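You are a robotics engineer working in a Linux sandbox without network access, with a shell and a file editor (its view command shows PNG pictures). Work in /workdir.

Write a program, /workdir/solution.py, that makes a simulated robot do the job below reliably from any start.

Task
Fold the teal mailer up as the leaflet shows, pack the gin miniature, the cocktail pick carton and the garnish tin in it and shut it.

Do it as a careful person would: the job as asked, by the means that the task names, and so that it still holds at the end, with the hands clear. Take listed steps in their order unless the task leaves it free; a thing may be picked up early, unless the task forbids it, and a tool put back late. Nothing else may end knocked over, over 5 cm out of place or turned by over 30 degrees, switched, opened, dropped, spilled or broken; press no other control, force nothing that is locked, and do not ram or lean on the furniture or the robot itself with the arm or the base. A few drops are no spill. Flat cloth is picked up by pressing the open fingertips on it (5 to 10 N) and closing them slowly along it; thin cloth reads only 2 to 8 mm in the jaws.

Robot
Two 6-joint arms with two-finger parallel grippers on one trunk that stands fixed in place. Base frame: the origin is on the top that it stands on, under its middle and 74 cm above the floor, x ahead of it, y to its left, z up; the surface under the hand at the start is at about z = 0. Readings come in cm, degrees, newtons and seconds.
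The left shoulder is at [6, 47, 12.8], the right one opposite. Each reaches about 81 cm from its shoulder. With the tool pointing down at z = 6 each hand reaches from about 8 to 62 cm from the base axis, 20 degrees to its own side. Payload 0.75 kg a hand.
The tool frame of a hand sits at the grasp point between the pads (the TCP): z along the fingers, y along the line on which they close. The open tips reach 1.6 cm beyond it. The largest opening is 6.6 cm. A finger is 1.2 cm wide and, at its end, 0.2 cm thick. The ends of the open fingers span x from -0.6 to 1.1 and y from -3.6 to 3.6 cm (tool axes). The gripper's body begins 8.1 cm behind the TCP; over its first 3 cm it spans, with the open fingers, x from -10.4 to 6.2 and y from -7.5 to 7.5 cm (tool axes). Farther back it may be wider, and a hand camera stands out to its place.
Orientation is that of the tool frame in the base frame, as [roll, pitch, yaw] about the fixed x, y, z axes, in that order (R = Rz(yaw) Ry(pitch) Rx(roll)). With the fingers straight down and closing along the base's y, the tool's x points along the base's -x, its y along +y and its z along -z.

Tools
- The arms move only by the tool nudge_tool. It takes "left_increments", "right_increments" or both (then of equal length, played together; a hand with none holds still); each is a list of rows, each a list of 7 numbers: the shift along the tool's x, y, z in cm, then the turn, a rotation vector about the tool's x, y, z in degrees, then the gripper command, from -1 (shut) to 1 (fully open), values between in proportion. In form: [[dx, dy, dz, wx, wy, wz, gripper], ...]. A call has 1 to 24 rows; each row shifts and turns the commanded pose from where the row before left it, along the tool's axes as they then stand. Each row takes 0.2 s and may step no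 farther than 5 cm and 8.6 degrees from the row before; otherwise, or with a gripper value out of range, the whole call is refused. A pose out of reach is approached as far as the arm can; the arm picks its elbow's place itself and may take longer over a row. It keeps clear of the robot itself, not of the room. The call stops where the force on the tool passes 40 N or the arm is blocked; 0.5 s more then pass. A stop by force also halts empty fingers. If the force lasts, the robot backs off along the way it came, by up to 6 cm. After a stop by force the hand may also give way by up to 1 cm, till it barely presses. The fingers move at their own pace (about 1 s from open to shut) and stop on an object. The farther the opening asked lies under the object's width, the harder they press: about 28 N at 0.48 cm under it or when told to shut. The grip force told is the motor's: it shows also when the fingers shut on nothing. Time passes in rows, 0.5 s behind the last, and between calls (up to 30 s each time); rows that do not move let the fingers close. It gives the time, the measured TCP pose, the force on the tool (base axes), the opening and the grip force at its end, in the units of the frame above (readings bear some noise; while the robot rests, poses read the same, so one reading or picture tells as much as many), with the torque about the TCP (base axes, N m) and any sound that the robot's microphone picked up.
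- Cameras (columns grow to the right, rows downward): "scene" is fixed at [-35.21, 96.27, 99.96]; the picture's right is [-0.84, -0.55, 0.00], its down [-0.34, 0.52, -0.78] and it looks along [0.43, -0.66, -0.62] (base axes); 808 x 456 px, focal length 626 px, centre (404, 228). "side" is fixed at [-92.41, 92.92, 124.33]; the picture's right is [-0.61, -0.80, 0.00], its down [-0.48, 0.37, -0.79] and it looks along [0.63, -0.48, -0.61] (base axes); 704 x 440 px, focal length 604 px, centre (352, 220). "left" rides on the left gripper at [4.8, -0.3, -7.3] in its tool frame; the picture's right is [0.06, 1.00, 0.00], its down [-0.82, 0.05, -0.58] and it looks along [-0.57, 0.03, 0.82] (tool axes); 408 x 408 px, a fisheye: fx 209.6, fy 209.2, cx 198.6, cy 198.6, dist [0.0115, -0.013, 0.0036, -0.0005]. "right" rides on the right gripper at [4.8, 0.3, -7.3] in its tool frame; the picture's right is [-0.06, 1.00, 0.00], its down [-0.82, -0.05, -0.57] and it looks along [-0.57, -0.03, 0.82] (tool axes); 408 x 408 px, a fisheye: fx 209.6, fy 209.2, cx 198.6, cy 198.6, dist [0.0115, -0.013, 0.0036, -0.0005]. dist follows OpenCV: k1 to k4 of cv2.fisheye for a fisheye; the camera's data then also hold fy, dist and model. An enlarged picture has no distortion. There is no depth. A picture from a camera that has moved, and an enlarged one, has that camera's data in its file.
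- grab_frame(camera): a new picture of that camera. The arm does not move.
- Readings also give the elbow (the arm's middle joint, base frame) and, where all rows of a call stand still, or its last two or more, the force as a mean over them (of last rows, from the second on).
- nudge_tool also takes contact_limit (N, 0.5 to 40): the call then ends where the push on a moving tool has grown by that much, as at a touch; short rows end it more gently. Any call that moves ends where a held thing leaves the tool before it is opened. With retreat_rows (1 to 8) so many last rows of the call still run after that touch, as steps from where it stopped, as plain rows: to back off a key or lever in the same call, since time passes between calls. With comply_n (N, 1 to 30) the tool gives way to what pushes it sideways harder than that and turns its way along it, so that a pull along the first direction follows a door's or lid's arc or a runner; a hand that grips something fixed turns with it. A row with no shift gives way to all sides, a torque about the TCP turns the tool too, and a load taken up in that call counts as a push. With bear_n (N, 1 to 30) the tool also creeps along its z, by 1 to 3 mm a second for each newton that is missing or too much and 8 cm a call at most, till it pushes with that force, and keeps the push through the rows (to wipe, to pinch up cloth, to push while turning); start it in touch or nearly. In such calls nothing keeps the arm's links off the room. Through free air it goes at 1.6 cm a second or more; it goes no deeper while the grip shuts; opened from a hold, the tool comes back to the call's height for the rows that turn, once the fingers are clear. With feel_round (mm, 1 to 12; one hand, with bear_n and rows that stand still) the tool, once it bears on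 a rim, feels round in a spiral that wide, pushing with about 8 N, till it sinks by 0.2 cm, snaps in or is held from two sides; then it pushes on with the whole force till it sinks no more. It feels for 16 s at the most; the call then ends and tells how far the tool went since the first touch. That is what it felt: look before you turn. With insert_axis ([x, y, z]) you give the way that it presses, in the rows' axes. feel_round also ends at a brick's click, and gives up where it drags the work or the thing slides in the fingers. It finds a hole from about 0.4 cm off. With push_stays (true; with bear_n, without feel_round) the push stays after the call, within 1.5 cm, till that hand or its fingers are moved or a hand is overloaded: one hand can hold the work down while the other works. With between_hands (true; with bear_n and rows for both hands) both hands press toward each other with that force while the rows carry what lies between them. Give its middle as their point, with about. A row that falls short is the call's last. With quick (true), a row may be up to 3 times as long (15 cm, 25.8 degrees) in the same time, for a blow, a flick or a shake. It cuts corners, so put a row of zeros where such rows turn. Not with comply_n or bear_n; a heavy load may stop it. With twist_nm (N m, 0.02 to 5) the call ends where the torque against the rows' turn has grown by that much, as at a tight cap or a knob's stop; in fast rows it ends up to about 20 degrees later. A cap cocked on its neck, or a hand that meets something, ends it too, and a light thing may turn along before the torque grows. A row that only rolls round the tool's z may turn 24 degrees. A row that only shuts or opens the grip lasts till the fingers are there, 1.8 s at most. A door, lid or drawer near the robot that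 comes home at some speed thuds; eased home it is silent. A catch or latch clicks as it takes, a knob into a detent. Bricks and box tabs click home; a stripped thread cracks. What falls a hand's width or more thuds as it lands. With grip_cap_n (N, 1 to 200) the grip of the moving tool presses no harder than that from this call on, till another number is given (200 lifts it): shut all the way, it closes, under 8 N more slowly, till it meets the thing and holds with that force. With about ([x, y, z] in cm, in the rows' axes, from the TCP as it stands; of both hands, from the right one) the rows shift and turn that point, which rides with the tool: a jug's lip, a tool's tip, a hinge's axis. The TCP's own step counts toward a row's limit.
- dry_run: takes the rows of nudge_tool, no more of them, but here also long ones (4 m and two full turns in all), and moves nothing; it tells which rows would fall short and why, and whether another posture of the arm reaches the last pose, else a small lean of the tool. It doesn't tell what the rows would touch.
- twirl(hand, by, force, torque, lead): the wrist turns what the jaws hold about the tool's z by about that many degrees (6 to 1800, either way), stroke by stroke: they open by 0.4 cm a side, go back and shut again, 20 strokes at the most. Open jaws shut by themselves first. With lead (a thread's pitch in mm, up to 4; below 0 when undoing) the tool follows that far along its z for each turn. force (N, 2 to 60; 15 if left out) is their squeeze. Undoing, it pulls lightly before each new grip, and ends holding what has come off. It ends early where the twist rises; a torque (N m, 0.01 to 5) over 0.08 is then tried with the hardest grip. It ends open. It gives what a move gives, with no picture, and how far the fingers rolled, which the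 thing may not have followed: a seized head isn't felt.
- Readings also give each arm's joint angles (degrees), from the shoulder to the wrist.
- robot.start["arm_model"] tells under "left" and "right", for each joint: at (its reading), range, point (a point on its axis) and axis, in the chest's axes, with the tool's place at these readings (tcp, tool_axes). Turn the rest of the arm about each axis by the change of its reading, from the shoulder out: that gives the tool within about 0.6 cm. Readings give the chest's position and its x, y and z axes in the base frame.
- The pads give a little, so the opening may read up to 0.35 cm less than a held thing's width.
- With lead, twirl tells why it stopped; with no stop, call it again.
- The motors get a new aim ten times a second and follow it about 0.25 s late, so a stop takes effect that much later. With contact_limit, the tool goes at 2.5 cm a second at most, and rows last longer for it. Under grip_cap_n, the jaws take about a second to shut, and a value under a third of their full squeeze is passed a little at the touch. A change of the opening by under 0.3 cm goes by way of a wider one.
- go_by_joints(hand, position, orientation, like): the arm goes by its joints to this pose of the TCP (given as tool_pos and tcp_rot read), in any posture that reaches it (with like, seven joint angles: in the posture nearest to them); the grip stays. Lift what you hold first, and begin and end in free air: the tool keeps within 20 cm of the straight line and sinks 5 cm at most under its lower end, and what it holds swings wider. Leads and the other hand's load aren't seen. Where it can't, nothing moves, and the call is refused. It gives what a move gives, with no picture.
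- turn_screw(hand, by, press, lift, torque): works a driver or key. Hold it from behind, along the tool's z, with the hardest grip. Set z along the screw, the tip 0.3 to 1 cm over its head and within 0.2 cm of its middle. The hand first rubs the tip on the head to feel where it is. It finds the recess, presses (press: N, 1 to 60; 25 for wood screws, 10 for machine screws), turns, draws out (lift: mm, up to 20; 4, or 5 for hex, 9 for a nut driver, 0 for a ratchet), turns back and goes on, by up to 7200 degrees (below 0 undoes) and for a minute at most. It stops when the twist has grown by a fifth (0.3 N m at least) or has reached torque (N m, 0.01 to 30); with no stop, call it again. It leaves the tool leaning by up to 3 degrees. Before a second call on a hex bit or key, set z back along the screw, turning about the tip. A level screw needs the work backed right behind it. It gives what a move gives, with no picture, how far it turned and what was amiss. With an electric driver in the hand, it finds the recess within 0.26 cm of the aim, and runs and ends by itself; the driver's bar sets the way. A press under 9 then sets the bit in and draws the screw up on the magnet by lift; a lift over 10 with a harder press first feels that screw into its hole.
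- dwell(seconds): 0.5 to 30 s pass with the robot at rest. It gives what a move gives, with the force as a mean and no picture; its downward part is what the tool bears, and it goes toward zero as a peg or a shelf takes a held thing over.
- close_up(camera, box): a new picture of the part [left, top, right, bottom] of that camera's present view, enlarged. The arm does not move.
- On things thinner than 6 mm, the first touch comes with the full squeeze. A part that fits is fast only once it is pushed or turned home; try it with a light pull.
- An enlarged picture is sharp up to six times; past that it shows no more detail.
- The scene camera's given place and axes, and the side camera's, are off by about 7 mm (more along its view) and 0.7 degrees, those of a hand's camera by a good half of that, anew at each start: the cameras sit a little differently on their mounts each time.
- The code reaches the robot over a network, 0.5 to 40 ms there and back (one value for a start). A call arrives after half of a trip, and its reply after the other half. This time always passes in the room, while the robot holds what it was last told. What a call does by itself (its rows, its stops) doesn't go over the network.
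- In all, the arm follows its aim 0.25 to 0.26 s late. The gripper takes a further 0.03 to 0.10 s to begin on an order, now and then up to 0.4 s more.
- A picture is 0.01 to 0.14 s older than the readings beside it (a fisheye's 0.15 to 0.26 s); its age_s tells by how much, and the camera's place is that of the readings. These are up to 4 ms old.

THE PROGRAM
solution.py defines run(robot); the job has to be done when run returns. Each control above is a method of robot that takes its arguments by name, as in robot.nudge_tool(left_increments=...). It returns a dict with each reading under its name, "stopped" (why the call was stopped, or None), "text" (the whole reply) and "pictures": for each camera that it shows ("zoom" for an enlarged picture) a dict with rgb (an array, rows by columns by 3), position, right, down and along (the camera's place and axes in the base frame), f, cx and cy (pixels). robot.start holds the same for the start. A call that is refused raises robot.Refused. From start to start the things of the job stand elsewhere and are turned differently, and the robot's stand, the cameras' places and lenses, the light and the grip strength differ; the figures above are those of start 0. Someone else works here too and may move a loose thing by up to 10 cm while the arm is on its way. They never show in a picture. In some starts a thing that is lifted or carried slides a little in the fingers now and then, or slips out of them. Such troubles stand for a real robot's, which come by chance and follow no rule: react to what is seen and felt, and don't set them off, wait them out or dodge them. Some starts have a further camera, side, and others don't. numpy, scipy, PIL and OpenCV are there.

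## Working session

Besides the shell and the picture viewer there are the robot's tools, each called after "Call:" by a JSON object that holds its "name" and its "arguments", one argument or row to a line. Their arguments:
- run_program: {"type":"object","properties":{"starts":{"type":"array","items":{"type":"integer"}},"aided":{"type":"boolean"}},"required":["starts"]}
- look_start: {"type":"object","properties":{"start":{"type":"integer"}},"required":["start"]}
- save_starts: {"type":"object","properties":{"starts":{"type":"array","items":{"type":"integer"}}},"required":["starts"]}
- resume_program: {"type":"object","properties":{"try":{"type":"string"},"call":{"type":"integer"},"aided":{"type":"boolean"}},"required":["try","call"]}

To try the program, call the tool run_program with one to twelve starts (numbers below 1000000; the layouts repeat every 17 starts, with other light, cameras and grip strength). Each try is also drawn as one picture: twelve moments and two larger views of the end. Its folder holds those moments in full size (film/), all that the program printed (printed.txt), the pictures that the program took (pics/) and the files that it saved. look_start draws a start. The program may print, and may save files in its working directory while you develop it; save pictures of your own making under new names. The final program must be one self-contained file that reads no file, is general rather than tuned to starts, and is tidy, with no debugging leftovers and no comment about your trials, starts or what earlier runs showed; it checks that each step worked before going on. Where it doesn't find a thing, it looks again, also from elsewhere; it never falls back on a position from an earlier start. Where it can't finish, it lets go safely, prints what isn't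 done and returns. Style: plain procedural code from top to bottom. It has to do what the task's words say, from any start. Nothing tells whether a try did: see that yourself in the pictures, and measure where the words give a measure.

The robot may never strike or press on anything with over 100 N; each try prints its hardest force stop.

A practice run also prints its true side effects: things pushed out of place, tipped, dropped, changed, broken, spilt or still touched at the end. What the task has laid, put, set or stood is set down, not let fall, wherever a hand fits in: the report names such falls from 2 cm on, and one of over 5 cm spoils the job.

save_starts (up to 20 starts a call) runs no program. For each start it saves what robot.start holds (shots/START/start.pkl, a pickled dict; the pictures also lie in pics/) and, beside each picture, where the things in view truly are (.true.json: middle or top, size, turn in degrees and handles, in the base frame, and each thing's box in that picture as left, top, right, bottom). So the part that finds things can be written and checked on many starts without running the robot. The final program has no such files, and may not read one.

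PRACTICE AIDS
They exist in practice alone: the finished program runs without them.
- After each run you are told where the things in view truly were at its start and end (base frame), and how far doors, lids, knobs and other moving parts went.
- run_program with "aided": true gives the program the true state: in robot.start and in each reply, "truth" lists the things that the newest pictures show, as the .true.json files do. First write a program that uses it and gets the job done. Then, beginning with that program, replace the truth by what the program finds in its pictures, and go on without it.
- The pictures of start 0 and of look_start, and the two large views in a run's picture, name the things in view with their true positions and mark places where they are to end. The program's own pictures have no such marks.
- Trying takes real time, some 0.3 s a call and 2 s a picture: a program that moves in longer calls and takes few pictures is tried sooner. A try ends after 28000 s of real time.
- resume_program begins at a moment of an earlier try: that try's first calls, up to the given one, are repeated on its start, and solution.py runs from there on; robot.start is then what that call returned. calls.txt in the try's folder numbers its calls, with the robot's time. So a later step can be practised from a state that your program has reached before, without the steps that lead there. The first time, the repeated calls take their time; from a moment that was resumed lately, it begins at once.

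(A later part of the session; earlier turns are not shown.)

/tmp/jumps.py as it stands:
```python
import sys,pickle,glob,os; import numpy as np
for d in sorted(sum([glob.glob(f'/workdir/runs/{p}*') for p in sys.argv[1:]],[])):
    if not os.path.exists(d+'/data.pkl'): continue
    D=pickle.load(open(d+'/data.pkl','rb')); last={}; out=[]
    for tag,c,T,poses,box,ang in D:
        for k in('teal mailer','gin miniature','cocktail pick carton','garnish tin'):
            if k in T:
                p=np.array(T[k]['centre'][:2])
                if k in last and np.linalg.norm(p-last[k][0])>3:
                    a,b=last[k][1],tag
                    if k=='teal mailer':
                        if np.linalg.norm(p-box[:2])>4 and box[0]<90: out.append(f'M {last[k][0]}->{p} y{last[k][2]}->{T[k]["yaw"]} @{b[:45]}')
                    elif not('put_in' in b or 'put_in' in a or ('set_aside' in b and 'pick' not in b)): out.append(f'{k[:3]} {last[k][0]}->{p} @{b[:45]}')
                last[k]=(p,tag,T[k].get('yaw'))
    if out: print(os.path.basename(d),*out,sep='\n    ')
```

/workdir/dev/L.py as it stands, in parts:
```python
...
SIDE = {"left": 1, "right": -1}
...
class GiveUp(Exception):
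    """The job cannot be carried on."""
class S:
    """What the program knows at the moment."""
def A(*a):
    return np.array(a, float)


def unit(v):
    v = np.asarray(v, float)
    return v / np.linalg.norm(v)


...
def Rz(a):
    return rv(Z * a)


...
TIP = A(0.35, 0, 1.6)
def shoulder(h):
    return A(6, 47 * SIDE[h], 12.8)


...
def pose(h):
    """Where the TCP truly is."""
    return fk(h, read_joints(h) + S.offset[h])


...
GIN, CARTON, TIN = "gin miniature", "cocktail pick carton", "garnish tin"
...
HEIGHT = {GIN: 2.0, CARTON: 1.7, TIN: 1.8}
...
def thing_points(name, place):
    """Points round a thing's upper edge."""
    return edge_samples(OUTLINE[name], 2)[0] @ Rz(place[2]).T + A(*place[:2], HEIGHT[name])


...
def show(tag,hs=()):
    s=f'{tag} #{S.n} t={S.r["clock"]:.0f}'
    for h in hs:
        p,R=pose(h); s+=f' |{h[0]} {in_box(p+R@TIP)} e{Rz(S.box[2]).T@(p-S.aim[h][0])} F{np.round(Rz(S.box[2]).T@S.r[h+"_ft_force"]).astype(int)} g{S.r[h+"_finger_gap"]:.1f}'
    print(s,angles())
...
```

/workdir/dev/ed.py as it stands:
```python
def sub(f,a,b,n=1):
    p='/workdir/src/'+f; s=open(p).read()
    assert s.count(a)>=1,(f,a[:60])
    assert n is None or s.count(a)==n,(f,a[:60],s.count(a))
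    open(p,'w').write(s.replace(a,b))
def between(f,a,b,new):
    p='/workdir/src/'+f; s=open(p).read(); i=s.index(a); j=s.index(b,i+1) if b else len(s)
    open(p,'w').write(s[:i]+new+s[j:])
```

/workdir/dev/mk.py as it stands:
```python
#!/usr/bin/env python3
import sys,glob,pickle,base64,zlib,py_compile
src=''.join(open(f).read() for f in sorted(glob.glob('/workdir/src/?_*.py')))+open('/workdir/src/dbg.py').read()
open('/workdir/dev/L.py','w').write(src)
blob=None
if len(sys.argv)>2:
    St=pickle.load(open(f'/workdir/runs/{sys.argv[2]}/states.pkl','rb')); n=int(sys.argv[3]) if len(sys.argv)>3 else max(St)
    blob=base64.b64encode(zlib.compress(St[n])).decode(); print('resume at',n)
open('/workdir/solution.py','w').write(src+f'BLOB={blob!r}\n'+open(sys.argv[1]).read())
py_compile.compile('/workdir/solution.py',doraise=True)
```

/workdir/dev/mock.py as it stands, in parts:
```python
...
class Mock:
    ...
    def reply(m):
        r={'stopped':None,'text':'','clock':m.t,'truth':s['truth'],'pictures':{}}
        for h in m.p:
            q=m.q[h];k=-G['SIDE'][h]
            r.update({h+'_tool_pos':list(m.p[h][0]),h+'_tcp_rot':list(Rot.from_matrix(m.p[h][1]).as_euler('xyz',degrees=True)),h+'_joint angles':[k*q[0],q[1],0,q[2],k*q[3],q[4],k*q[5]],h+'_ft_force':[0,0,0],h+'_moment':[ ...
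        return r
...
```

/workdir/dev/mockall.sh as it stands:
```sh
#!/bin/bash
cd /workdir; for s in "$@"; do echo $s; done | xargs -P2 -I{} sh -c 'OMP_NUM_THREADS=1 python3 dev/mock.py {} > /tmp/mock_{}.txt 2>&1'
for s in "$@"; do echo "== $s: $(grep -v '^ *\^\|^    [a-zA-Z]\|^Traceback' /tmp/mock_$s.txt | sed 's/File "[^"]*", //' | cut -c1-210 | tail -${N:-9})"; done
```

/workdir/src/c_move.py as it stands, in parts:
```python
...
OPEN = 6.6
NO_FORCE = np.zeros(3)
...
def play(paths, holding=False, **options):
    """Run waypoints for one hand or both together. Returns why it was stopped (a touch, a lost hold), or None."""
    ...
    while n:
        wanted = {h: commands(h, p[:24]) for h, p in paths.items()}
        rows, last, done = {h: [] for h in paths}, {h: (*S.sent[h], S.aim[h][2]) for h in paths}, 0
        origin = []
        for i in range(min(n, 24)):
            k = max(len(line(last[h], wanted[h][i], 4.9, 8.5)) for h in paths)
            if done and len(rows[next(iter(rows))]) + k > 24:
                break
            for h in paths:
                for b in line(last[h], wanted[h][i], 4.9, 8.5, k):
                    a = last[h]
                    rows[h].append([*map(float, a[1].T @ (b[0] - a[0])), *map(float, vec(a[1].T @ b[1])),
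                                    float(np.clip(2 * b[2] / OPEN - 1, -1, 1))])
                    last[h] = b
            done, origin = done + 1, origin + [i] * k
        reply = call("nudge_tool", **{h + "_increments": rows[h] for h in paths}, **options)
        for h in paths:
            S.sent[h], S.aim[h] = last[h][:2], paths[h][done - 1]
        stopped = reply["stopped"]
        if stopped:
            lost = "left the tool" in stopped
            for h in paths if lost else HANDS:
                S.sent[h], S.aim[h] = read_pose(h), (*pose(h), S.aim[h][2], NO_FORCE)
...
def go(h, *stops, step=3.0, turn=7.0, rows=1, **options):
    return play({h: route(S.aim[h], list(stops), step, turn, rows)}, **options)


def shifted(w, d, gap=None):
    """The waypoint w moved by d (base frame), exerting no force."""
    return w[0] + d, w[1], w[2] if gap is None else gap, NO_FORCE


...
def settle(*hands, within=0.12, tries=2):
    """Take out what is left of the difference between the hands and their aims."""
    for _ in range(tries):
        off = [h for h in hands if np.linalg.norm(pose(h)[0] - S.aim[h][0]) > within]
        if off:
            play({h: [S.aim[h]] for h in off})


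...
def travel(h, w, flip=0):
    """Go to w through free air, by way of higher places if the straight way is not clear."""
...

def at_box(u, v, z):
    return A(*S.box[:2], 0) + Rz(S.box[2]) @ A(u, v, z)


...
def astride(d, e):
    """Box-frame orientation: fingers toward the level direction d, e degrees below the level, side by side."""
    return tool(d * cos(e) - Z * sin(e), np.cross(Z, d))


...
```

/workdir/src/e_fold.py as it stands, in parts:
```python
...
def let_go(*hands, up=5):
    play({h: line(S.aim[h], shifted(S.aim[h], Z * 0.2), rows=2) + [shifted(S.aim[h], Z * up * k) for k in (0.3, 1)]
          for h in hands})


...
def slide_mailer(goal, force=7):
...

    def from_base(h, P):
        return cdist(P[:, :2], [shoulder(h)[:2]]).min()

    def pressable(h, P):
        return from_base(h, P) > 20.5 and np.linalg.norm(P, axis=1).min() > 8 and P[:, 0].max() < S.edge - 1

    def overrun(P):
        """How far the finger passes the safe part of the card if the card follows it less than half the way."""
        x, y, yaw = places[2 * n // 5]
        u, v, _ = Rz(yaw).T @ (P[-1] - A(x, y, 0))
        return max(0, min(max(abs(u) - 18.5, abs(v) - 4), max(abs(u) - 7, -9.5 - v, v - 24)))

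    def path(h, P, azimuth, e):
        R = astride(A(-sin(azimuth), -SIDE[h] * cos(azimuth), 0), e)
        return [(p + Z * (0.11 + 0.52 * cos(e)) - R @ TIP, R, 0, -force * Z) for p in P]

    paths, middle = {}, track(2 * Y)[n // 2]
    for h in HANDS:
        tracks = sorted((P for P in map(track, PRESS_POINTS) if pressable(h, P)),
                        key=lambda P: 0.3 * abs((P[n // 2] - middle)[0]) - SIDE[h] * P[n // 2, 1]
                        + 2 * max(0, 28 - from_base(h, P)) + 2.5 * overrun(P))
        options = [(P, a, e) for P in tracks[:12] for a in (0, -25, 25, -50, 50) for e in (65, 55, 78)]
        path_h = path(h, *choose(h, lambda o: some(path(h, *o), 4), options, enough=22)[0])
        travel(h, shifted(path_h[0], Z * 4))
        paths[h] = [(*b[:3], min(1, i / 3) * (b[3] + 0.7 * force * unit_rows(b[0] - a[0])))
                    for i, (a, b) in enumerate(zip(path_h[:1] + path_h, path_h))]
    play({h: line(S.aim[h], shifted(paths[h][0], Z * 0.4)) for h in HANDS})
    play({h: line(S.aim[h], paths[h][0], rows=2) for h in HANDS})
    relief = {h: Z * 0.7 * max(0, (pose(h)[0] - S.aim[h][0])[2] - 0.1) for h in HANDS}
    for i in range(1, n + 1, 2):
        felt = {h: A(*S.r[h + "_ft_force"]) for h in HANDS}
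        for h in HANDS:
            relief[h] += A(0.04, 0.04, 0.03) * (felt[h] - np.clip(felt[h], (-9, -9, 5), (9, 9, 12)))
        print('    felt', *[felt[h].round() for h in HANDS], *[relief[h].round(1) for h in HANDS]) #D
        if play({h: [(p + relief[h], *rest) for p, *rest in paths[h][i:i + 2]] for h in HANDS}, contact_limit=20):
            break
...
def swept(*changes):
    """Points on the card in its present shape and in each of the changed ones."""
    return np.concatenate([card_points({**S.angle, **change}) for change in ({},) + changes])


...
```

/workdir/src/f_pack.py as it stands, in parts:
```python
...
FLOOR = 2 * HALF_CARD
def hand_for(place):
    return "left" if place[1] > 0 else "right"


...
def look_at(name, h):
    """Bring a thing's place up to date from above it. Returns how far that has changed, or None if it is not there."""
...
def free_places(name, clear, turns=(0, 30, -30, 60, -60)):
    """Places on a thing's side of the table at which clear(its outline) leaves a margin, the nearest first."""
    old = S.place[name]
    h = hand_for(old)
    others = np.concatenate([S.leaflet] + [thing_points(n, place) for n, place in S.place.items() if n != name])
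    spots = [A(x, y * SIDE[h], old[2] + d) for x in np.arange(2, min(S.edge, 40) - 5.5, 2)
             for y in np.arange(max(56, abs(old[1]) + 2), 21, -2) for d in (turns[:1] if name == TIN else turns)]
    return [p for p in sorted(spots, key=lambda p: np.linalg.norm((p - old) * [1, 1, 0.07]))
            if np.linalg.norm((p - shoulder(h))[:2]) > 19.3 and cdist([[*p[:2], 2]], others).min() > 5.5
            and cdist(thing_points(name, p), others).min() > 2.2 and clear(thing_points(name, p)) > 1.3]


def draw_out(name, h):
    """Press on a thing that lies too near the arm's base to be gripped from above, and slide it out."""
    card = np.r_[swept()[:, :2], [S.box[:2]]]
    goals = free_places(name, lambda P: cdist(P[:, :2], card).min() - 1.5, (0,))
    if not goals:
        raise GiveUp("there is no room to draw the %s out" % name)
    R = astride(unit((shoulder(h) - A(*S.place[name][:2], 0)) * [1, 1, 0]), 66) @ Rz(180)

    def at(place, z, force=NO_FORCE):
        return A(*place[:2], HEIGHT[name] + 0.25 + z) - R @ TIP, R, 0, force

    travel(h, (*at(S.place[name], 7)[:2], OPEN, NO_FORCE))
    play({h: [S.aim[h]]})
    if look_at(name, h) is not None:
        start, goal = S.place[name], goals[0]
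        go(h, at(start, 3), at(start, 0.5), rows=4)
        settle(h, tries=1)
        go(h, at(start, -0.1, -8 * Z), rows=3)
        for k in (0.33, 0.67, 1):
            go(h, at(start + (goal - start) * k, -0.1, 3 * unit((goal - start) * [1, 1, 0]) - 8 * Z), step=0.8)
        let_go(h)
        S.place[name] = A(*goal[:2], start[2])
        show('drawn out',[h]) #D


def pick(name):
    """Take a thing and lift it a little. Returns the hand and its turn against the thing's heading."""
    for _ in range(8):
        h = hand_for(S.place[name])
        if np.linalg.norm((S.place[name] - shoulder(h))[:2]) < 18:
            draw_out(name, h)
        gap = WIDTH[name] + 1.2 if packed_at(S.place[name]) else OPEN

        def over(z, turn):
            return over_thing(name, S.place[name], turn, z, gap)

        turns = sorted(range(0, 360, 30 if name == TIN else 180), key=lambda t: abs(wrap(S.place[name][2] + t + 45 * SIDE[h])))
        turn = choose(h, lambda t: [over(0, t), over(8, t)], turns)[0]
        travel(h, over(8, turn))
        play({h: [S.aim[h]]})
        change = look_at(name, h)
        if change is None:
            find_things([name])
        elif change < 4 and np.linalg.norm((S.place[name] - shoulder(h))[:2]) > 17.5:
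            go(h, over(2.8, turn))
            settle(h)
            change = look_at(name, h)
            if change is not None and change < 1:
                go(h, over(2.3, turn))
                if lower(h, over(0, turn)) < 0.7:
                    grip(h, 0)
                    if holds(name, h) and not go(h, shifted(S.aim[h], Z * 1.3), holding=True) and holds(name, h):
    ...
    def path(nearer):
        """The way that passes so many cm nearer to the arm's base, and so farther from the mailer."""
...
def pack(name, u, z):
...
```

```bash
cd /workdir; grep -c "out of reach" runs/07[25]*/log.txt | tr '\n' ' '; grep -h "out of reach" runs/072*/log.txt | cut -c1-200 | head; cat src/d_things.py; grep -h "STOP" runs/075*/log.txt | sed 's/[0-9]\+/N/g' | sort | uniq -c
```

```text
runs/072_start1004/log.txt:0 runs/072_start1005/log.txt:0 runs/072_start1014/log.txt:0 runs/072_start1020/log.txt:0 runs/072_start2001/log.txt:0 runs/072_start2002/log.txt:0 runs/072_start2003/log.txt:0 runs/072_start2004/log.txt:0 runs/072_start2009/log.txt:0 runs/072_start2012/log.txt:0 runs/072_start2013/log.txt:0 runs/072_start2015/log.txt:0 runs/075_start1004/log.txt:0 runs/075_start1005/log.txt:0 runs/075_start2003/log.txt:0 runs/075_start2004/log.txt:0 runs/075_start3002/log.txt:24 runs/075_start3003/log.txt:0 runs/075_start3006/log.txt:0 runs/075_start3007/log.txt:0 runs/075_start3009/log.txt:0 runs/075_start3010/log.txt:0 

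# ---------------------------------------------------------------- finding the things to pack
# A thing's place is (x, y, heading of its long axis); the bottle's heading is toward its cap.

GIN, CARTON, TIN = "gin miniature", "cocktail pick carton", "garnish tin"
WIDTH = {GIN: 4.6, CARTON: 4.0, TIN: 5.4}
HEIGHT = {GIN: 2.0, CARTON: 1.7, TIN: 1.8}
OUTLINE = {GIN: np.array([(-4.55, 2.1), (-4.55, -2.1), (-4.3, -2.3), (1.3, -2.3), (2.2, -1.7), (2.7, -0.7), (2.7, 0.7),
                          (2.2, 1.7), (1.3, 2.3), (-4.3, 2.3)]),
           CARTON: np.array([(-4.5, 2.0), (-4.5, -2.0), (4.5, -2.0), (4.5, 2.0)]),
           TIN: np.array([(2.7 * cos(a), 2.7 * sin(a)) for a in range(0, 360, 15)])}
HEADINGS = {GIN: range(0, 360, 12), CARTON: range(0, 180, 12), TIN: (0,)}


def thing_points(name, place):
    """Points round a thing's upper edge."""
    return edge_samples(OUTLINE[name], 2)[0] @ Rz(place[2]).T + A(*place[:2], HEIGHT[name])


def enclosed(mask):
    """The convex hulls of a mask's solid patches."""
    hulls, joined = np.zeros(mask.shape, np.uint8), cv2.morphologyEx(np.uint8(mask), cv2.MORPH_CLOSE, np.ones((7, 7), np.uint8))
    for outline in cv2.findContours(joined, cv2.RETR_EXTERNAL, cv2.CHAIN_APPROX_SIMPLE)[0]:
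        hull = cv2.convexHull(outline)
        if cv2.contourArea(outline) > max(60, 0.25 * cv2.contourArea(hull)):
            cv2.fillConvexPoly(hulls, hull, 1)
    return hulls > 0


def colours(c):
    """A picture's pixels sorted by colour; the wood of the table tells the colour of the light."""
    if "colours" not in c:
        hue, saturation, value = cv2.cvtColor(c["rgb"].astype(np.float32) / 255, cv2.COLOR_RGB2HSV).transpose(2, 0, 1)
        hue = np.where(hue > 300, hue - 360, hue)
        vivid = (saturation > 0.25) & (saturation * value > 0.06)
        wood = vivid & (hue > 18) & (hue < 42) & (value > 0.3)
        h, s, v = (np.median(k[wood]) for k in (hue, saturation, value)) if wood.sum() > 1500 else (30, 0.45, 0.7)
        yellow = (hue > h + 7) | (hue > h - 4) & (saturation > s + 0.27)
        c["colours"] = {GIN: vivid & (hue > 75) & (hue < 160), CARTON: vivid & (hue > -30) & (hue < 14),
                        TIN: vivid & yellow & (hue < 115) & (saturation > 0.3), "vivid": vivid & (hue < 205),
                        "white": (saturation < 0.62 * s) & (value > 0.5 * v) & ((hue > h + 4) | (saturation < 0.12)),
                        "wood": vivid & (np.abs(hue - h) < 9) & (saturation > 0.6 * s) & (value > 0.55 * v),
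                        "teal": vivid & (hue > 160) & (hue < 205)}
        c["colours"]["white"] |= enclosed(c["colours"][GIN]) & (saturation < 0.3) & (value > 0.2 * v)
    return c["colours"]


def likeness(c, name):
    """1 where a picture has the thing's colour, a little less on white (labels, glare), -1 on other colours."""
    kind = colours(c)
    return np.where(kind[name], 1, np.where(kind["white"], 0.7, -1.0 * kind["vivid"])).astype(np.float32)


def thing_mask(c, at, name, R, t):
    """The pixels that a thing with the pose R, t covers."""
    P = edge_samples(OUTLINE[name], 0.8)[0]
    P = np.r_[P, np.c_[OUTLINE[name], OUTLINE[name][:, 0]]] * [1, 1, 0]
    px = project(c, at, np.r_[P + 0.1 * Z, P + Z * (HEIGHT[name] - 0.1)] @ R.T + t)
    mask = np.zeros(c["rgb"].shape[:2], np.uint8)
    cv2.fillConvexPoly(mask, cv2.convexHull(np.round(8 * (px - 0.5)).astype(np.int32)), 1, shift=3)
    return mask


def fit_thing(c, at, name, placed, steps):
    """The numbers x for which the thing at placed(x) covers its colour best, and how well it then fits (up to 1)."""
    like = likeness(c, name)
    soft = cv2.GaussianBlur(like, (0, 0), 1.5)

    def gain(x):
        return cv2.mean(soft, mask := thing_mask(c, at, name, *placed(x)))[0] * cv2.countNonZero(mask)

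    x = np.zeros(len(steps))
    best = gain(x)
    for scale in (1, 0.5, 0.25, 0.12, 0.06):
        for _ in range(8):
            score, y = max(((gain(x + d), x + d) for d in np.r_[np.diag(steps), -np.diag(steps)] * scale if d.any()),
                           key=lambda trial: trial[0])
            if score <= best:
                break
            best, x = score, y
    mask = thing_mask(c, at, name, *placed(x))
    if cv2.countNonZero(mask) < 100:
        return x, 0.0
    n = 2 * int(np.sqrt(mask.sum()) / 6) + 5
    ring = cv2.dilate(mask, np.ones((n, n), np.uint8)) > cv2.dilate(mask, np.ones((3, 3), np.uint8))
    core, kind = cv2.erode(mask, np.ones((3, 3), np.uint8)) > 0, colours(c)
    share = min(kind[name][core].mean(), kind["white"][core].mean()) if name == GIN else kind[name][core].mean() + 0.1
    return x, (like[core].mean() - max(0, like[ring].mean() + 0.4)) * min(1, 6 * share)


def spot_thing(c, name, centre=(20, 0), within=66, z=0.0):
    """How well (up to 1), and where, a thing that rests at the height z fits a picture best."""
    top, own, white = (from_above(c, np.float32(image), centre, within + 7, z + 0.6 * HEIGHT[name]).astype(np.float32)
                       for image in (likeness(c, name), colours(c)[name], colours(c)["white"]))
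    n, trials = int(7 / GRID), []
    own, white = (cv2.blur(image, (11, 11))[n:-n, n:-n] for image in (own, white))
    bonus = 2 * np.minimum(np.minimum(own, white if name == GIN else 1), 0.25)
    for heading in HEADINGS[name]:
        shape = np.zeros((2 * n + 1, 2 * n + 1), np.uint8)
        corners = (OUTLINE[name] @ Rz(heading)[:2, :2].T / GRID + n)[:, ::-1]
        cv2.fillPoly(shape, [np.round(8 * corners).astype(np.int32)], 1, shift=3)
        ring = cv2.dilate(shape, np.ones((9, 9), np.uint8)) - cv2.dilate(shape, np.ones((3, 3), np.uint8))
        match = cv2.matchTemplate(top, np.float32(shape / shape.sum() - 0.5 * ring / ring.sum()), cv2.TM_CCORR)
        _, score, _, (j, i) = cv2.minMaxLoc(match + bonus)
        trials.append((score, A(centre[0] - within + i * GRID, centre[1] - within + j * GRID, heading)))
    place = max(trials, key=lambda trial: trial[0])[1]
    best = (-9, place)
    for start in [place, place + [0, 0, 180]][:1 + (name == GIN)]:
        x, quality = fit_thing(c, c["at"], name, lambda x: (Rz(start[2] + x[2]), A(*(start + x)[:2], z)),
                               A(0.8, 0.8, 8 * (name != TIN)))
        best = max(best, (quality, start + x), key=lambda trial: trial[0])
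    return best
     16   STOP N row N (left hand): the force on the tool changed by as much as was asked; 
     35   STOP N row N (right hand): the force on the tool changed by as much as was asked;
```

```bash
cd /workdir; grep -v "felt\|doubt" runs/075_start3007/log.txt | cut -c1-170 | sed -n 8,60p; grep -v "felt\|doubt" runs/075_start3009/log.txt | cut -c1-190 | tail -62
```

```text
  gin 0.74 [ 24.5  -23.9  257.04] [24.6, -23.8, 1.0]
  gin 0.72 [ 24.8  -23.65 256.96] [24.6, -23.8, 1.0]
  carry 0 41
  STOP 58 row 3 (right hand): the force on the tool changed by as much as was asked;
  gin 0.81 [ 24.2  -30.05 196.48] [24.2, -30.2, 1.0]
STEP the front wall left 63
slid [25.45 14.61 88.7 ]  M[25.7, 15.0, 0.1]y89t0
slid [28.21  4.38 88.51]  M[28.3, 4.8, 0.1]y89t0
  hook (67, 1) [ 2.05 -8.9   1.02]  M[28.3, 4.7, 0.1]y89t0
  peel (67, 1)  M[28.3, 4.7, 0.1]y89t0
  shapes [38]
check {'front': 0} #123 t=184  M[28.3, 4.7, 0.1]y89t0
STEP the front wall left 132
  hook (67, 1) [ 2.23 -9.18  1.04]  M[28.3, 4.6, 0.1]y89t0
  peel (67, 1)  M[28.3, 4.6, 0.1]y89t0
  shapes [38]
check {'front': 0} #155 t=231  M[28.3, 4.6, 0.1]y89t0
STEP the front wall left 164
  hook (67, 1) [  3.3  -10.18   0.68] F=18 M[28.2, 4.7, 0.1]y90t0
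  peel (67, 1) F=24 M[28.2, 4.6, 0.1]y90t0
  shapes [-25]
check ok #187 t=277 F=24 M[28.2, 4.7, 0.1]y90t0
STEP the front wall left 187
over #202 t=307 |l [5.14 1.32 3.24] e[ 0.14 -0.42  0.52] F[ 2 -2 14] g6.5 |r [-6.23  2.9  -0.27] e[-0.5  0.4 -0.7] F[ 1 -3 18] g0.0 F=145 lfe=-9 rfe=-9 M[27.8, 4.5, 0.1]y
  shapes [ -33 -103 -188 -214]
check ok #210 t=323 F=90 lfe=-19 rfe=-19 M[27.8, 4.5, 0.1]y91t0
STEP the back wall left 210
  gap 0.15
  wing [16.3, 11.0, 4.6] F=87 lfe=-19 lo=2 rfe=-19 M[32.5, 1.4, 3.9]y91t12
gripped #229 t=349 |l [ 9.22 16.91  6.14] e[ 0.07 -0.1  -0.12] F[-2  1  4] g0.2 |r [ 2.39 -5.52  7.61] e[-0.12 -0.16  0.24] F[ 4 -3 -3] g0.1 F=91 L=-1 lfe=-19 lo=1 rfe=-1
  gap 0.19
held #238 t=392 |l [10.22  1.2   7.03] e[ 0.31 -0.25 -0.63] F[-1 -2 11] g0.2 F=94 B=166 L=-94 lfe=-19 rfe=-19 rbe=-70 rw=-2 M[27.0, 1.7, 0.1]y89t0
  shapes [-313 -191 -265 -131 -167  -70  -96]
check ok #251 t=407 F=90 B=92 L=-48 lfe=-19 lbe=-44 lw=1 rfe=-19 rw=5 M[26.2, 1.8, 0.1]y91t0
STEP a back ear left 251
  gap 0.17
  shapes [ -2  -5 -16 -15]
check ok #273 t=447 F=90 B=83 L=-48 lfe=-19 lbe=-44 rfe=-19 rbe=95 rw=5 M[26.2, 1.7, 0.1]y90t0
STEP a front ear left 273
  shapes [ 0 -1 -5 -9]
check ok #287 t=475 F=90 B=83 L=-48 lfe=-19 lbe=-44 rfe=96 rbe=95 rw=5 M[26.2, 1.7, 0.1]y91t0
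STEP a back ear right 287
  gap 0.09
  shapes [-1  1  2 14]
check {('back ear', -1): -45} #314 t=524 F=90 B=92 L=-50 lfe=-19 rfe=96 rbe=95 rw=5 M[26.0, 0.0, 0.1]y90t0
STEP a back ear right 324
  gap 0.18
  shapes [ -1  -8 -24 -21]
check ok #345 t=576 F=90 B=82 L=-50 lfe=-18 lbe=91 rfe=96 rbe=95 M[26.7, -0.3, 0.1]y91t0
STEP a front ear right 345
  shapes [ 0 -1 -5 -8]
check ok #359 t=604 F=90 B=82 L=-50 lfe=96 lbe=91 rfe=96 rbe=95 M[26.7, -0.3, 0.1]y90t0
STEP an outer side wall right 359
  carry 0 34
  slip [ 0.06 -0.11 -0.24] 0.95
packed coc 0.99 [-3.    0.35  0.  ] [0.2, 1.9]
  gar 0.95 [ 26.1  -33.75   0.  ] [25.8, -33.7, 0.9]
  gar 0.9 [ 26.19 -33.65   0.  ] [25.8, -33.7, 0.9]
  carry 0 40
  slip [0.   0.   6.52] 0.97
packed gar 0.95 [-2.19 -0.23  0.  ] [1.9, 3.7]
PACKED #609 t=1009 lw=3 M[24.9, -0.4, 0.1]y88t0
STEP the lid's wings left 613
  gap 0.08
pinched #624 t=1042 B=87 L=-10 lw=3 rw=165 M[24.8, -0.1, 0.5]y88t4
wing #626 t=1049 |l [13.78  5.84 11.78] e[-0.22  0.17 -0.03] F[-6 -4 -2] g4.5 B=87 L=-10 lw=3 rw=95 M[24.8, 0.0, 0.5]y88t4
  gap 0.07
pinched #632 t=1062 B=87 L=-9 lw=159 rw=95 M[25.0, -0.5, 0.5]y87t2
wing #634 t=1068 |r [-13.72   5.84  11.93] e[0.27 0.16 0.12] F[ 6 -3 -2] g4.5 B=87 L=-8 lw=92 rw=95 M[25.0, -0.5, 0.5]y87t2
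  shapes [ -20  -47  -67 -188 -199 -218 -228]
check ok #644 t=1078 B=87 L=-24 lw=92 rw=93 M[25.0, -0.1, 0.1]y83t0
STEP the tuck flap left 644
  gap 0.12
  gap 0.1
rolled #666 t=1108 |l [ 1.89  9.02 14.23] e[-0.02 -0.04 -0.18] F[3 0 3] g0.1 B=87 L=-33 T=118 lw=92 rw=93 M[25.7, 0.1, 0.1]y89t0
forward #668 t=1118 |l [ 1.95 -0.25 15.32] e[ 0.05 -0.05 -0.2 ] F[10  9  3] g0.1 B=87 L=21 T=71 lw=92 rw=93 M[25.6, 0.0, 0.1]y90t0
  shapes [  -5 -127 -340 -392]
check ok #680 t=1134 B=87 L=1 T=68 lw=92 rw=93 M[25.6, -0.1, 0.1]y90t0
STEP the lid right 680
leaning #688 t=1151 |l [-0.07 -0.44 12.63] e[ 0.1   0.05 -0.23] F[-10  -3   0] g5.6 B=87 L=36 T=69 lw=92 rw=93 M[26.0, 0.0, 0.1]y90t0
stop #693 t=1165 |r [0.06 6.39 3.47] e[-0.09  0.08 -0.22] F[-8  3  2] g0.0 B=87 L=33 T=69 lw=92 rw=93 M[26.2, 0.0, 0.1]y90t0
[42. 70.] #694 t=1166 B=87 L=40 T=71 lw=92 rw=93 M[26.2, 0.0, 0.1]y90t0
[44 85] #695 t=1168 B=87 L=41 T=84 lw=92 rw=93 M[26.2, 0.0, 0.1]y90t0
[ 46 100] #696 t=1169 B=91 L=21 T=120 lw=92 rw=93 M[28.0, -0.3, 0.1]y89t0
[ 50 114] #697 t=1171 B=91 L=20 T=128 lw=92 rw=93 M[28.9, -0.2, 0.1]y90t0
  half 15 92
  FAILED 700 a wing of the lid catches on the side wall ['close_lid:2065'] B=91 L=-14 T=64 lw=92 rw=93 M[30.5, -0.2, 0.1]y90t0
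  shapes [ -8  -1  14  66 135]
check {'lid': 10, 'tuck': 72} #720 t=1201 B=91 L=-5 T=59 lw=92 rw=93 M[29.9, 0.4, 0.1]y89t0
STEP the lid right 728
  gap 0.13
  search [26.03 -0.02 89.03] 178
pinched #749 t=1240 B=91 L=-5 T=59 lw=92 rw=160 M[25.7, -0.1, 0.1]y89t0
wing #751 t=1246 |l [13.76  4.87 11.71] e[-0.24  0.13 -0.01] F[-6 -5 -4] g4.4 B=91 L=-5 lw=92 rw=95 M[25.7, -0.1, 0.1]y89t0
  gap 0.12
pinched #781 t=1289 L=-4 T=59 lw=160 rw=95 M[25.7, 0.1, 0.1]y89t0
wing #783 t=1296 |r [-13.73   4.75  11.81] e[ 0.27 -0.01  0.07] F[ 6 -4 -2] g4.4 B=91 L=-5 lw=95 rw=95 M[25.7, 0.2, 0.1]y89t0
leaning #796 t=1314 |l [-0.03 -0.17 13.25] e[-0.1   0.04  0.1 ] F[4 2 0] g5.8 B=91 L=28 T=62 lw=95 rw=95 M[26.1, 0.1, 0.1]y88t0
stop #801 t=1328 |r [-0.09  6.41  3.44] e[-0.02  0.01 -0.25] F[-7  1  3] g0.0 B=91 L=27 T=66 lw=95 rw=95 M[26.4, 0.1, 0.1]y89t0
[42. 59.] #802 t=1330 B=91 L=34 T=70 lw=95 rw=95 M[26.7, 0.1, 0.1]y87t0
[44 85] #803 t=1332 B=91 L=35 T=91 lw=95 rw=95 M[26.7, 0.1, 0.1]y87t0
[ 46 100] #804 t=1333 B=91 L=36 T=103 lw=95 rw=95 M[26.7, 0.1, 0.1]y87t0
[ 50 114] #805 t=1334 B=91 L=41 T=118 lw=95 rw=95 M[26.6, 0.1, 0.1]y87t0
  half 74 57
[ 58 113] #808 t=1336 B=91 L=48 T=118 lw=95 rw=95 M[26.6, 0.1, 0.1]y87t0
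[ 64 112] #809 t=1338 B=91 L=56 T=118 lw=95 rw=95 M[26.6, 0.1, 0.1]y87t0
[ 71 109] #810 t=1339 B=91 L=64 T=115 lw=95 rw=95 M[26.5, 0.1, 0.1]y88t0
[ 77 104] #811 t=1340 B=91 L=69 T=106 lw=95 rw=95 M[26.5, 0.1, 0.1]y88t0
[82 99] #812 t=1341 B=91 L=74 T=102 lw=95 rw=95 M[26.5, 0.1, 0.1]y88t0
[87 60] #813 t=1342 B=91 L=80 T=98 lw=95 rw=95 M[26.5, 0.1, 0.1]y88t0
[94. 45.] #814 t=1343 B=91 L=87 T=92 lw=95 rw=95 M[26.7, 0.0, 0.1]y88t0
pressed #818 t=1347 |l [ 0.28 -4.53  4.66] e[ 0.27  0.01 -0.44] F[-1 -3 11] g5.8 B=91 L=91 T=89 lw=95 rw=95 M[26.7, 0.0, 0.1]y88t0
  shapes [ -55 -153 -194 -191 -168]
check ok #832 t=1372 B=91 L=91 rw=95 M[26.7, 0.0, 0.1]y88t0
END #834 t=1380 B=91 L=91 rw=95 M[26.7, 0.0, 0.1]y88t0
```

```bash
cd /workdir; grep -H "hook" runs/075*/log.txt | cut -c11-130; grep -h "^packed\|slip" runs/075*/log.txt | awk '{printf "%s | ", $0; if ($1=="packed") print ""}' | cut -c1-150; python3 /tmp/jumps.py 075 | cut -c1-200
```

```text
tart1004/log.txt:  hook (np.int64(62), 1) [  3.15 -10.34   0.98] F=8 M[19.3, 8.4, 0.1]y88t0
tart1005/log.txt:  hook (74, 1) [  3.09 -10.01   0.37] F=14 M[28.6, 3.1, 0.1]y89t0
tart2003/log.txt:  hook (67, 1) [ 2.61 -9.88  0.29] F=15 M[28.3, 2.8, 0.1]y89t0
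tart2004/log.txt:  hook (67, -1) [ 3.   -9.72  0.57] F=19 M[28.3, 3.1, 0.1]y90t0
tart3002/log.txt:  hook (67, 1) [ 3.   -9.61  0.46] F=18 M[28.2, 2.5, 0.1]y92t0
tart3003/log.txt:  hook (60, -1) [-3.01 -9.69  0.68] F=13 B=2 M[23.3, -2.8, 0.3]y91t2
tart3006/log.txt:  hook (67, 1) [ 3.1  -9.82  0.38] F=17 M[28.1, 3.3, 0.1]y88t0
tart3007/log.txt:  hook (67, 1) [ 2.05 -8.9   1.02]  M[28.3, 4.7, 0.1]y89t0
tart3007/log.txt:  hook (67, 1) [ 2.23 -9.18  1.04]  M[28.3, 4.6, 0.1]y89t0
tart3007/log.txt:  hook (67, 1) [  3.3  -10.18   0.68] F=18 M[28.2, 4.7, 0.1]y90t0
tart3009/log.txt:  hook (np.int64(62), -1) [ -3.11 -10.49   0.81] F=7 M[23.1, -3.3, 0.1]y91t0
tart3010/log.txt:  hook (np.int64(62), -1) [ -3.11 -10.54   1.09] F=6 lt=1 M[20.4, -6.2, 0.1]y88t0
  slip [ 0.75  0.45 -1.52] 0.64 | packed gin 0.85 [ 2.96 -0.45  0.  ] [0.2, 2.2] | 
  slip [-0.1   0.17  0.  ] 0.87 | packed coc 1.0 [-3.   0.3  0. ] [0.2, 1.9] | 
  slip [0.06 0.04 8.64] 0.97 | packed gar 0.97 [-2.9  0.5  0. ] [1.9, 3.7] | 
  slip [ 0.1   0.   -1.24] 0.51 | packed gin 0.72 [-2.71  0.4   0.  ] [0.2, 2.2] | 
  slip [-0.03  0.32 -3.24] 0.81 | packed coc 1.0 [3.  0.2 0. ] [0.2, 1.9] | 
  slip [-0.22 -0.15  2.24] 0.97 | packed gar 0.97 [2.9  0.55 0.  ] [1.9, 3.7] | 
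  slip [-0.09  0.04 -2.44] 0.44 | packed gin 0.59 [-2.8   0.45  0.  ] [0.2, 2.2] | 
  slip [-0.06  0.26  2.48] 0.84 | packed coc 0.99 [2.9 0.1 0. ] [0.2, 1.9] | 
  slip [-0.19 -0.11  5.52] 0.95 | packed gar 0.96 [3.05 0.25 0.  ] [1.9, 3.7] | 
  slip [-0.06  0.02 -0.48] 0.6 | packed gin 0.78 [-2.75  0.06  0.  ] [0.2, 2.2] | 
  slip [-0.69 -0.15 -5.48] 0.91 | packed coc 0.98 [3.1  0.41 0.  ] [0.2, 1.9] | 
  slip [ 0.    0.15 -5.  ] 0.85 | packed gar 0.96 [2.7 0.4 0. ] [1.9, 3.7] | 
  slip [-0.03  0.13 -0.52] 0.33 | packed gin 0.61 [-2.91  0.4   0.  ] [0.2, 2.2] | 
  slip [-0.25 -0.3  -1.52] 0.49 | packed gin 0.65 [-2.81  0.4   0.  ] [0.2, 2.2] | 
  slip [-0.09  0.    1.68] 0.93 | packed coc 0.98 [3.05 0.21 0.  ] [0.2, 1.9] | 
  slip [ 0.   -0.15  2.  ] 0.96 | packed gar 0.93 [2.75 0.6  0.  ] [1.9, 3.7] | 
  slip [-0.09 -0.22 -2.72] 0.42 | packed gin 0.63 [-2.8   0.35  0.  ] [0.2, 2.2] | 
  slip [-0.13  1.98 32.36] 0.63 | packed coc 1.0 [3.05 0.4  0.  ] [0.2, 1.9] | 
  slip [-0.06 -0.11  5.76] 0.95 | packed gar 0.94 [2.9 0.4 0. ] [1.9, 3.7] | 
  slip [-0.25  0.15  1.72] 0.39 | packed gin 0.8 [-2.8  0.4  0. ] [0.2, 2.2] | 
  slip [-0.19 -0.06  2.08] 0.92 | packed coc 0.98 [3.3 0.3 0. ] [0.2, 1.9] | 
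  slip [ 0.   -0.26  2.76] 0.89 | packed gar 0.93 [2.8 0.3 0. ] [1.9, 3.7] | 
  slip [ 0.   -0.11 10.  ] 0.73 | packed gin 0.85 [2.8  0.25 0.  ] [0.2, 2.2] | 
  slip [ 0.06 -0.11 -0.24] 0.95 | packed coc 0.99 [-3.    0.35  0.  ] [0.2, 1.9] | 
  slip [0.   0.   6.52] 0.97 | packed gar 0.95 [-2.19 -0.23  0.  ] [1.9, 3.7] | 
  slip [ 0.75  0.52 -2.  ] 0.67 | packed gin 0.85 [ 2.79 -0.2   0.  ] [0.2, 2.2] | 
  slip [ 0.43  0.3  -2.  ] 0.85 | packed coc 1.0 [-3.05  0.15  0.  ] [0.2, 1.9] | 
  slip [0.  0.1 2. ] 0.95 | packed gar 0.98 [-2.81 -0.    0.  ] [1.9, 3.7] | 
075_start1004
    gar [ 23.6 -52. ]->[ 26.3 -44.3] @657 right look_at<pick<pack<pack_all
075_start1005
    gin [  5.4 -31.6]->[ 14.  -27.6] @339 right look_at<pick<pack<pack_all
075_start2003
    gar [13.4 35.2]->[18.7 27.8] @425 left look_at<pick<pack<pack_all
075_start2004
    coc [12.7 60.5]->[23.3 48.5] @377 left look_at<pick<pack<pack_all
    coc [23.3 48.5]->[27.1 41.4] @390 left look_at<pick<pack<pack_all
075_start3002
    coc [18.9 35.3]->[13.3 42. ] @379 left look_at<pick<pack<pack_all
075_start3003
    coc [ 4.9 29.5]->[14.6 18.7] @357 left look_at<pick<pack<pack_all
075_start3006
    gar [13.5 35.1]->[18.5 28.2] @418 left look_at<pick<pack<pack_all
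075_start3007
    coc [12.7 60.5]->[16.  61.6] @484 left look_at<pick<pack<pack_all
075_start3009
    coc [ 25.9 -45.3]->[ 17.2 -40.9] @533 right look_at<pick<pack<pack_all
    coc [ 17.2 -40.9]->[ 25.3 -45.2] @547 right look_at<pick<pack<pack_all
    gin [25.7  3.2]->[28.8  3.1] @699 left close_lid<persist<shut_lid
    gin [29.7  3.7]->[25.6  3.3] @741 left inspect<close_lid<persist
    coc [29.3 -2.6]->[25.2 -3.1] @741 left inspect<close_lid<persist
    gar [29.6 -1.9]->[25.5 -2.3] @741 left inspect<close_lid<persist
```

```bash
cd /workdir; cat > /tmp/e1.py <<'EOF'
import sys; sys.path.insert(0,'/workdir/dev')
from ed import *
between('f_pack.py','def draw_out(','def pick(','''def from_base(h, P):
    return cdist(np.atleast_2d(P)[:, :2], [shoulder(h)[:2]]).min()


def draw_out(name, h):
    """Press on a thing that lies too near the arm's base to be gripped from above, and slide it out."""
    card = np.r_[swept()[:, :2], [S.box[:2]]]
    goals = free_places(name, lambda P: cdist(P[:, :2], card).min() - 1.5, (0,))
    if not goals:
        raise GiveUp("there is no room to draw the %s out" % name)

    def at(z, way=0.0, force=NO_FORCE):
        """The waypoint on the thing's top, as near its middle as the base lets the fingers come."""
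        middle, foot = A(*S.place[name][:2], 0), shoulder(h) * [1, 1, 0]
        spots = [middle + (p * [1, 1, 0] - middle) * k for p in thing_points(name, S.place[name]) for k in (0, 0.3, 0.6, 0.8)]
        spot = min(spots, key=lambda p: np.linalg.norm(p - middle) + 10 * max(0, 12.2 - from_base(h, p)))
        out = unit(spot - foot)
        R = astride(-out, 66) @ Rz(180)
        return foot + out * max(11.5, from_base(h, spot)) + way + Z * (HEIGHT[name] + 0.25 + z) - R @ TIP, R, 0, force

    travel(h, shifted(at(7), 0, OPEN))
    play({h: [S.aim[h]]})
    if look_at(name, h) is not None:
        way = (goals[0] - S.place[name]) * [1, 1, 0]
        go(h, at(3), at(0.5), rows=4)
        settle(h, tries=1)
        go(h, at(-0.1, 0, -8 * Z), rows=3)
        for k in (0.33, 0.67, 1):
            go(h, at(-0.1, way * k, 3 * unit(way) - 8 * Z), step=0.8)
        let_go(h)
        S.place[name] = S.place[name] + way
        show('drawn out',[h]) #D


''')
between('f_pack.py','def from_base(','def draw_out(','')
sub('e_fold.py','''    def from_base(h, P):
        return cdist(P[:, :2], [shoulder(h)[:2]]).min()

''','')
sub('c_move.py','''def at_box(''','''def from_base(h, P):
    """How near a point, or the nearest of several, is to the axis of an arm's base."""
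    return cdist(np.atleast_2d(P)[:, :2], [shoulder(h)[:2]]).min()


def at_box(''')
sub('f_pack.py','if np.linalg.norm((p - shoulder(h))[:2]) > 19.3','if from_base(h, p) > 19.3')
sub('f_pack.py','if np.linalg.norm((S.place[name] - shoulder(h))[:2]) < 18','if from_base(h, S.place[name]) < 18')
sub('f_pack.py','np.linalg.norm((S.place[name] - shoulder(h))[:2]) > 17.5','from_base(h, S.place[name]) > 17.5')
sub('c_move.py','''        for h in paths:
            if not S.aim[h][3].any():
                (p, R), aim = pose(h), S.aim[h]
''','''        for h in paths:
            (p, R), aim = pose(h), S.aim[h]
            if h + " hand out of reach" in reply["text"]:
                S.sent[h] = S.sent[h][0] + p - aim[0], R @ aim[1].T @ S.sent[h][1]
                S.aim[h] = p, R, *aim[2:]
            elif not aim[3].any():
''')
EOF
python3 /tmp/e1.py; grep -n "STEP\|packed gin" runs/075_start3002/log.txt | tail -3; grep -n "" runs/075_start3002/calls.txt | sed -n 360,382p | cut -c1-100; cat dev/full.py
cat > dev/x1.py <<'EOF'
def main():
    s = SIDE[hand_for(A(28,-25,0))]
    pack(CARTON, -3.0 * s, FLOOR)
    show('END')
EOF
python3 dev/mk.py dev/x1.py runs/075_start3002 376
```

```text
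64:STEP an outer side wall left 283
69:STEP an inner side wall left 316
82:packed gin 0.61 [-2.91  0.4   0.  ] [0.2, 2.2]
360:360 586.6 s nudge_tool
361:361 590.4 s nudge_tool
362:362 591.3 s nudge_tool
363:363 592.7 s nudge_tool
364:364 593.6 s nudge_tool
365:365 593.6 s grab_frame
366:366 597.2 s nudge_tool
367:367 599.7 s nudge_tool
368:368 600.4 s nudge_tool
369:369 600.5 s grab_frame
370:370 602.7 s nudge_tool
371:371 603.5 s nudge_tool
372:372 604.6 s nudge_tool
373:373 605.9 s nudge_tool
374:374 607.2 s nudge_tool
375:375 608.6 s nudge_tool
376:376 609.9 s nudge_tool
377:377 612.2 s nudge_tool
378:378 613.0 s nudge_tool
379:379 613.0 s grab_frame
380:380 615.1 s nudge_tool
381:381 615.9 s nudge_tool
382:382 615.9 s grab_frame
def main():
    survey()
    fold_tray(clear_the_way())
    pack_all()
    shut_lid('left','right')Traceback (most recent call last):
  File "/workdir/dev/mk.py", line 7, in <module>
    St=pickle.load(open(f'/workdir/runs/{sys.argv[2]}/states.pkl','rb')); n=int(sys.argv[3]) if len(sys.argv)>3 else max(St)
                   ~~~~^^^^^^^^^^^^^^^^^^^^^^^^^^^^^^^^^^^^^^^^^^^^^^^^
FileNotFoundError: [Errno 2] No such file or directory: '/workdir/runs/runs/075_start3002/states.pkl'
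```

```bash
cd /workdir; python3 dev/mk.py dev/x1.py 075_start3002 376
```

```text
resume at 376
```

Call:
{"name": "resume_program", "arguments": {
  "try": "075_start3002",
  "call": 376,
  "aided": true
}}

```text
start 3002: the program ran to its end; ended at 733 s after 98 calls; force stops 0; side effects: none; picture: runs/077_start3002/film.png
truly, at the start (base frame, cm): teal mailer middle [20.1, 9.7, 0.1], turned 123.0 degrees; gin miniature middle [28.1, -25.4, 1.0], turned -53.0 degrees; teal mailer inside top [19.7, 9.5, 0.2], turned 123.0 degrees; cocktail pick carton middle [18.9, 35.3, 0.9], turned -68.0 degrees; garnish tin middle [30.7, 33.8, 0.9], turned 39.0 degrees; teal mailer left wall top middle [27.8, -2.3, 0.1], turned to 0.0 degrees (shut 90.0, open 0.0); teal mailer left outer wall middle [26.2, 0.2, 0.1], turned to -0.0 degrees (shut 90.0, open 0.0); teal mailer left inner wall middle [29.3, -4.7, 0.1], turned to 0.0 degrees (shut 90.0, open 0.0); teal mailer left front ear middle [32.5, 5.0, 0.1], turned to -0.0 degrees (shut 90.0, open 0.0); teal mailer left back ear middle [19.2, -3.5, 0.1], turned to 0.0 degrees (shut 90.0, open 0.0); teal mailer front wall middle [26.8, 14.0, 0.1], turned to 0.0 degrees (shut 90.0, open 0.0); teal mailer back wall middle [13.3, 5.3, 0.1], turned to -0.0 degrees (shut 90.0, open 0.0); teal mailer left lid wing middle [11.7, -7.2, 0.1], turned to 0.0 degrees (shut 90.0, open 0.0); teal mailer lid middle [6.6, 1.1, 0.1], turned to -0.0 degrees (shut 90.0, open 0.0); teal mailer right front ear middle [21.0, 22.9, 0.1], turned to -0.0 degrees (shut 90.0, open 0.0); teal mailer right outer wall middle [14.0, 19.2, 0.1], turned to -0.0 degrees (shut 90.0, open 0.0)
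truly, at the end (base frame, cm): teal mailer middle [25.6, -0.1, 0.1], turned 87.0 degrees; gin miniature middle [25.1, -3.0, 1.2], turned -93.0 degrees; teal mailer inside top [25.2, -0.1, 0.2], turned 87.0 degrees; cocktail pick carton middle [25.6, 3.0, 1.1], turned -2.0 degrees; garnish tin middle [30.7, 33.8, 0.9], turned 39.0 degrees; teal mailer right lid wing middle [16.2, 10.1, 8.8], turned to 3.5 degrees (shut 90.0, open 0.0); teal mailer left lid wing middle [15.2, -9.4, 8.8], turned to 0.5 degrees (shut 90.0, open 0.0); teal mailer right wall top middle [26.0, 8.3, 5.5], turned to 88.5 degrees (shut 90.0, open 0.0); teal mailer left wall top middle [25.2, -8.5, 5.5], turned to 87.4 degrees (shut 90.0, open 0.0); teal mailer right outer wall middle [26.0, 8.5, 2.8], turned to 89.5 degrees (shut 90.0, open 0.0); teal mailer right back ear middle [22.8, 8.4, 2.8], turned to 89.4 degrees (shut 90.0, open 0.0); teal mailer right inner wall middle [26.0, 8.0, 2.9], turned to 91.8 degrees (shut 90.0, open 0.0); teal mailer left outer wall middle [25.1, -8.7, 2.8], turned to 89.5 degrees (shut 90.0, open 0.0); teal mailer left inner wall middle [25.2, -8.2, 2.9], turned to 92.1 degrees (shut 90.0, open 0.0); teal mailer left back ear middle [22.0, -8.3, 2.8], turned to 89.4 degrees (shut 90.0, open 0.0); teal mailer left front ear middle [28.3, -8.6, 2.7], turned to 89.5 degrees (shut 90.0, open 0.0)
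truly, parts that move: teal mailer left wall top turns from 90 (shut) to 0 (open) degrees: 0 at the start, -0.3 to 96 on the way, 87.4 at the end; teal mailer left outer wall turns from 90 (shut) to 0 (open) degrees: -0 at the start, -0 to 90.6 on the way, 89.5 at the end; teal mailer left inner wall turns from 90 (shut) to 0 (open) degrees: 0 at the start, 0 to 107.6 on the way, 92.1 at the end; teal mailer left front ear turns from 90 (shut) to 0 (open) degrees: -0 at the start, -76.8 to 170.8 on the way, 89.5 at the end; teal mailer left back ear turns from 90 (shut) to 0 (open) degrees: 0 at the start, -47.2 to 165.9 on the way, 89.4 at the end; teal mailer front wall turns from 90 (shut) to 0 (open) degrees: 0 at the start, 0 to 163 on the way, 88 at the end; teal mailer back wall turns from 90 (shut) to 0 (open) degrees: -0 at the start, -0.1 to 168.2 on the way, 87 at the end; teal mailer left lid wing turns from 90 (shut) to 0 (open) degrees: 0 at the start, 0 to 0.6 on the way, 0.5 at the end
```

```bash
cd /workdir; cut -c1-200 runs/077*/log.txt | head -50
```

```text
  coc 0.97 [ 13.5   42.45 108.4 ] [13.3, 42.0, 0.9]
  coc 0.96 [ 13.11  42.36 112.  ] [13.3, 42.0, 0.9]
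   383 left hand out of reach, approached as far as the arm can: row 4 (row 4: the arm would meet the robot's body; short by 0.9 cm and 0.0 degrees)
drawn out #388 t=625 |l [30.42  3.23  6.52] e[-0.13 -0.06 -0.34] F[ 0  0 -4] g0.0 B=87 L=-50 rw=4 M[25.5, -0.1, 0.1]y87t0
  coc 1.0 [ 13.1   42.2  115.04] [13.4, 41.8, 0.9]
  coc 0.97 [ 13.2   42.2  110.96] [13.4, 41.8, 0.9]
   395 left hand out of reach, approached as far as the arm can: row 2 (row 2: the arm would meet the robot's body; short by 0.9 cm and 0.0 degrees)
drawn out #400 t=640 |l [30.26  3.31  6.72] e[-0.25 -0.02 -0.14] F[ 0  0 -5] g0.0 B=87 L=-50 rw=4 M[25.5, -0.1, 0.1]y87t0
  coc 1.0 [ 13.2  42.  114. ] [13.5, 41.7, 0.9]
  coc 0.97 [ 13.2  42.  114. ] [13.5, 41.7, 0.9]
drawn out #413 t=656 |l [30.59  3.18  6.65] e[-0.05  0.   -0.2 ] F[ 0 -1 -5] g0.0 B=87 L=-50 rw=4 M[25.5, -0.1, 0.1]y87t0
  coc 1.0 [ 13.29  41.95 115.2 ] [13.6, 41.6, 0.9]
  coc 0.98 [ 13.34  41.95 113.52] [13.6, 41.6, 0.9]
   420 left hand out of reach, approached as far as the arm can: row 4 (row 4: the arm would meet the robot's body; short by 0.5 cm and 1.0 degrees)
drawn out #425 t=671 |l [31.5   2.71  6.74] e[-0.13 -0.12 -0.11] F[ 0  0 -6] g0.0 B=87 L=-50 rw=4 M[25.5, -0.1, 0.1]y87t0
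  coc 1.0 [ 15.    40.25 113.52] [15.3, 39.9, 0.9]
  coc 1.0 [ 15.    40.34 112.48] [15.3, 39.9, 0.9]
drawn out #438 t=687 |l [42.65  1.2   6.62] e[-0.33  0.02 -0.24] F[ 1 -1 -6] g0.0 rw=4 M[25.5, -0.1, 0.1]y87t0
  coc 0.94 [ 16.5   40.9  113.04] [17.1, 40.3, 0.9]
  coc 1.0 [ 16.7   40.65 113.04] [17.1, 40.3, 0.9]
drawn out #450 t=703 |l [43.69  2.05  6.54] e[ 0.   -0.15 -0.31] F[ 0  0 -5] g0.0 rw=4 M[25.5, -0.1, 0.1]y87t0
  coc 1.0 [ 25.9   43.6  115.04] [26.2, 43.4, 0.9]
  coc 1.0 [ 25.86  43.6  115.04] [26.2, 43.4, 0.9]
  carry 0 34
  slip [0.   0.15 1.52] 0.77
packed coc 1.0 [3.05 0.2  0.  ] [0.2, 1.9]
END #474 t=733 rw=4 M[25.6, -0.1, 0.1]y87t0
```

```bash
cd /workdir; ls runs | tail -3; cp -r src src_bak6; cat dev/final.py; python3 dev/mk.py dev/full.py; N=1 dev/mockall.sh 10 14; python3 dev/final.py; wc -l solution.py; python3 -m pyflakes solution.py 2>&1 | head; grep -n "#D\|truth\|print(" solution.py
```

```text
075_start3010
076_start10
077_start3002
#!/usr/bin/env python3
import glob,py_compile,sys
src=''.join(open(f).read() for f in sorted(glob.glob('/workdir/src/?_*.py')))
src=''.join(l for l in src.splitlines(True) if not l.rstrip().endswith('#D'))
out=sys.argv[1] if len(sys.argv)>1 else '/workdir/solution.py'
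open(out,'w').write(src); py_compile.compile(out,doraise=True); print(out,len(src.splitlines()),'lines')
== 10: mock ok t= 789 calls 579
== 14: mock ok t= 793 calls 636
/workdir/solution.py 2207 lines
2207 solution.py
python3.13: No module named pyflakes
2204:        print("The mailer is folded, packed and shut.")
2207:        print("Stopped: %s. Not done: %s." % (trouble, ", ".join(left_to_do)))
```

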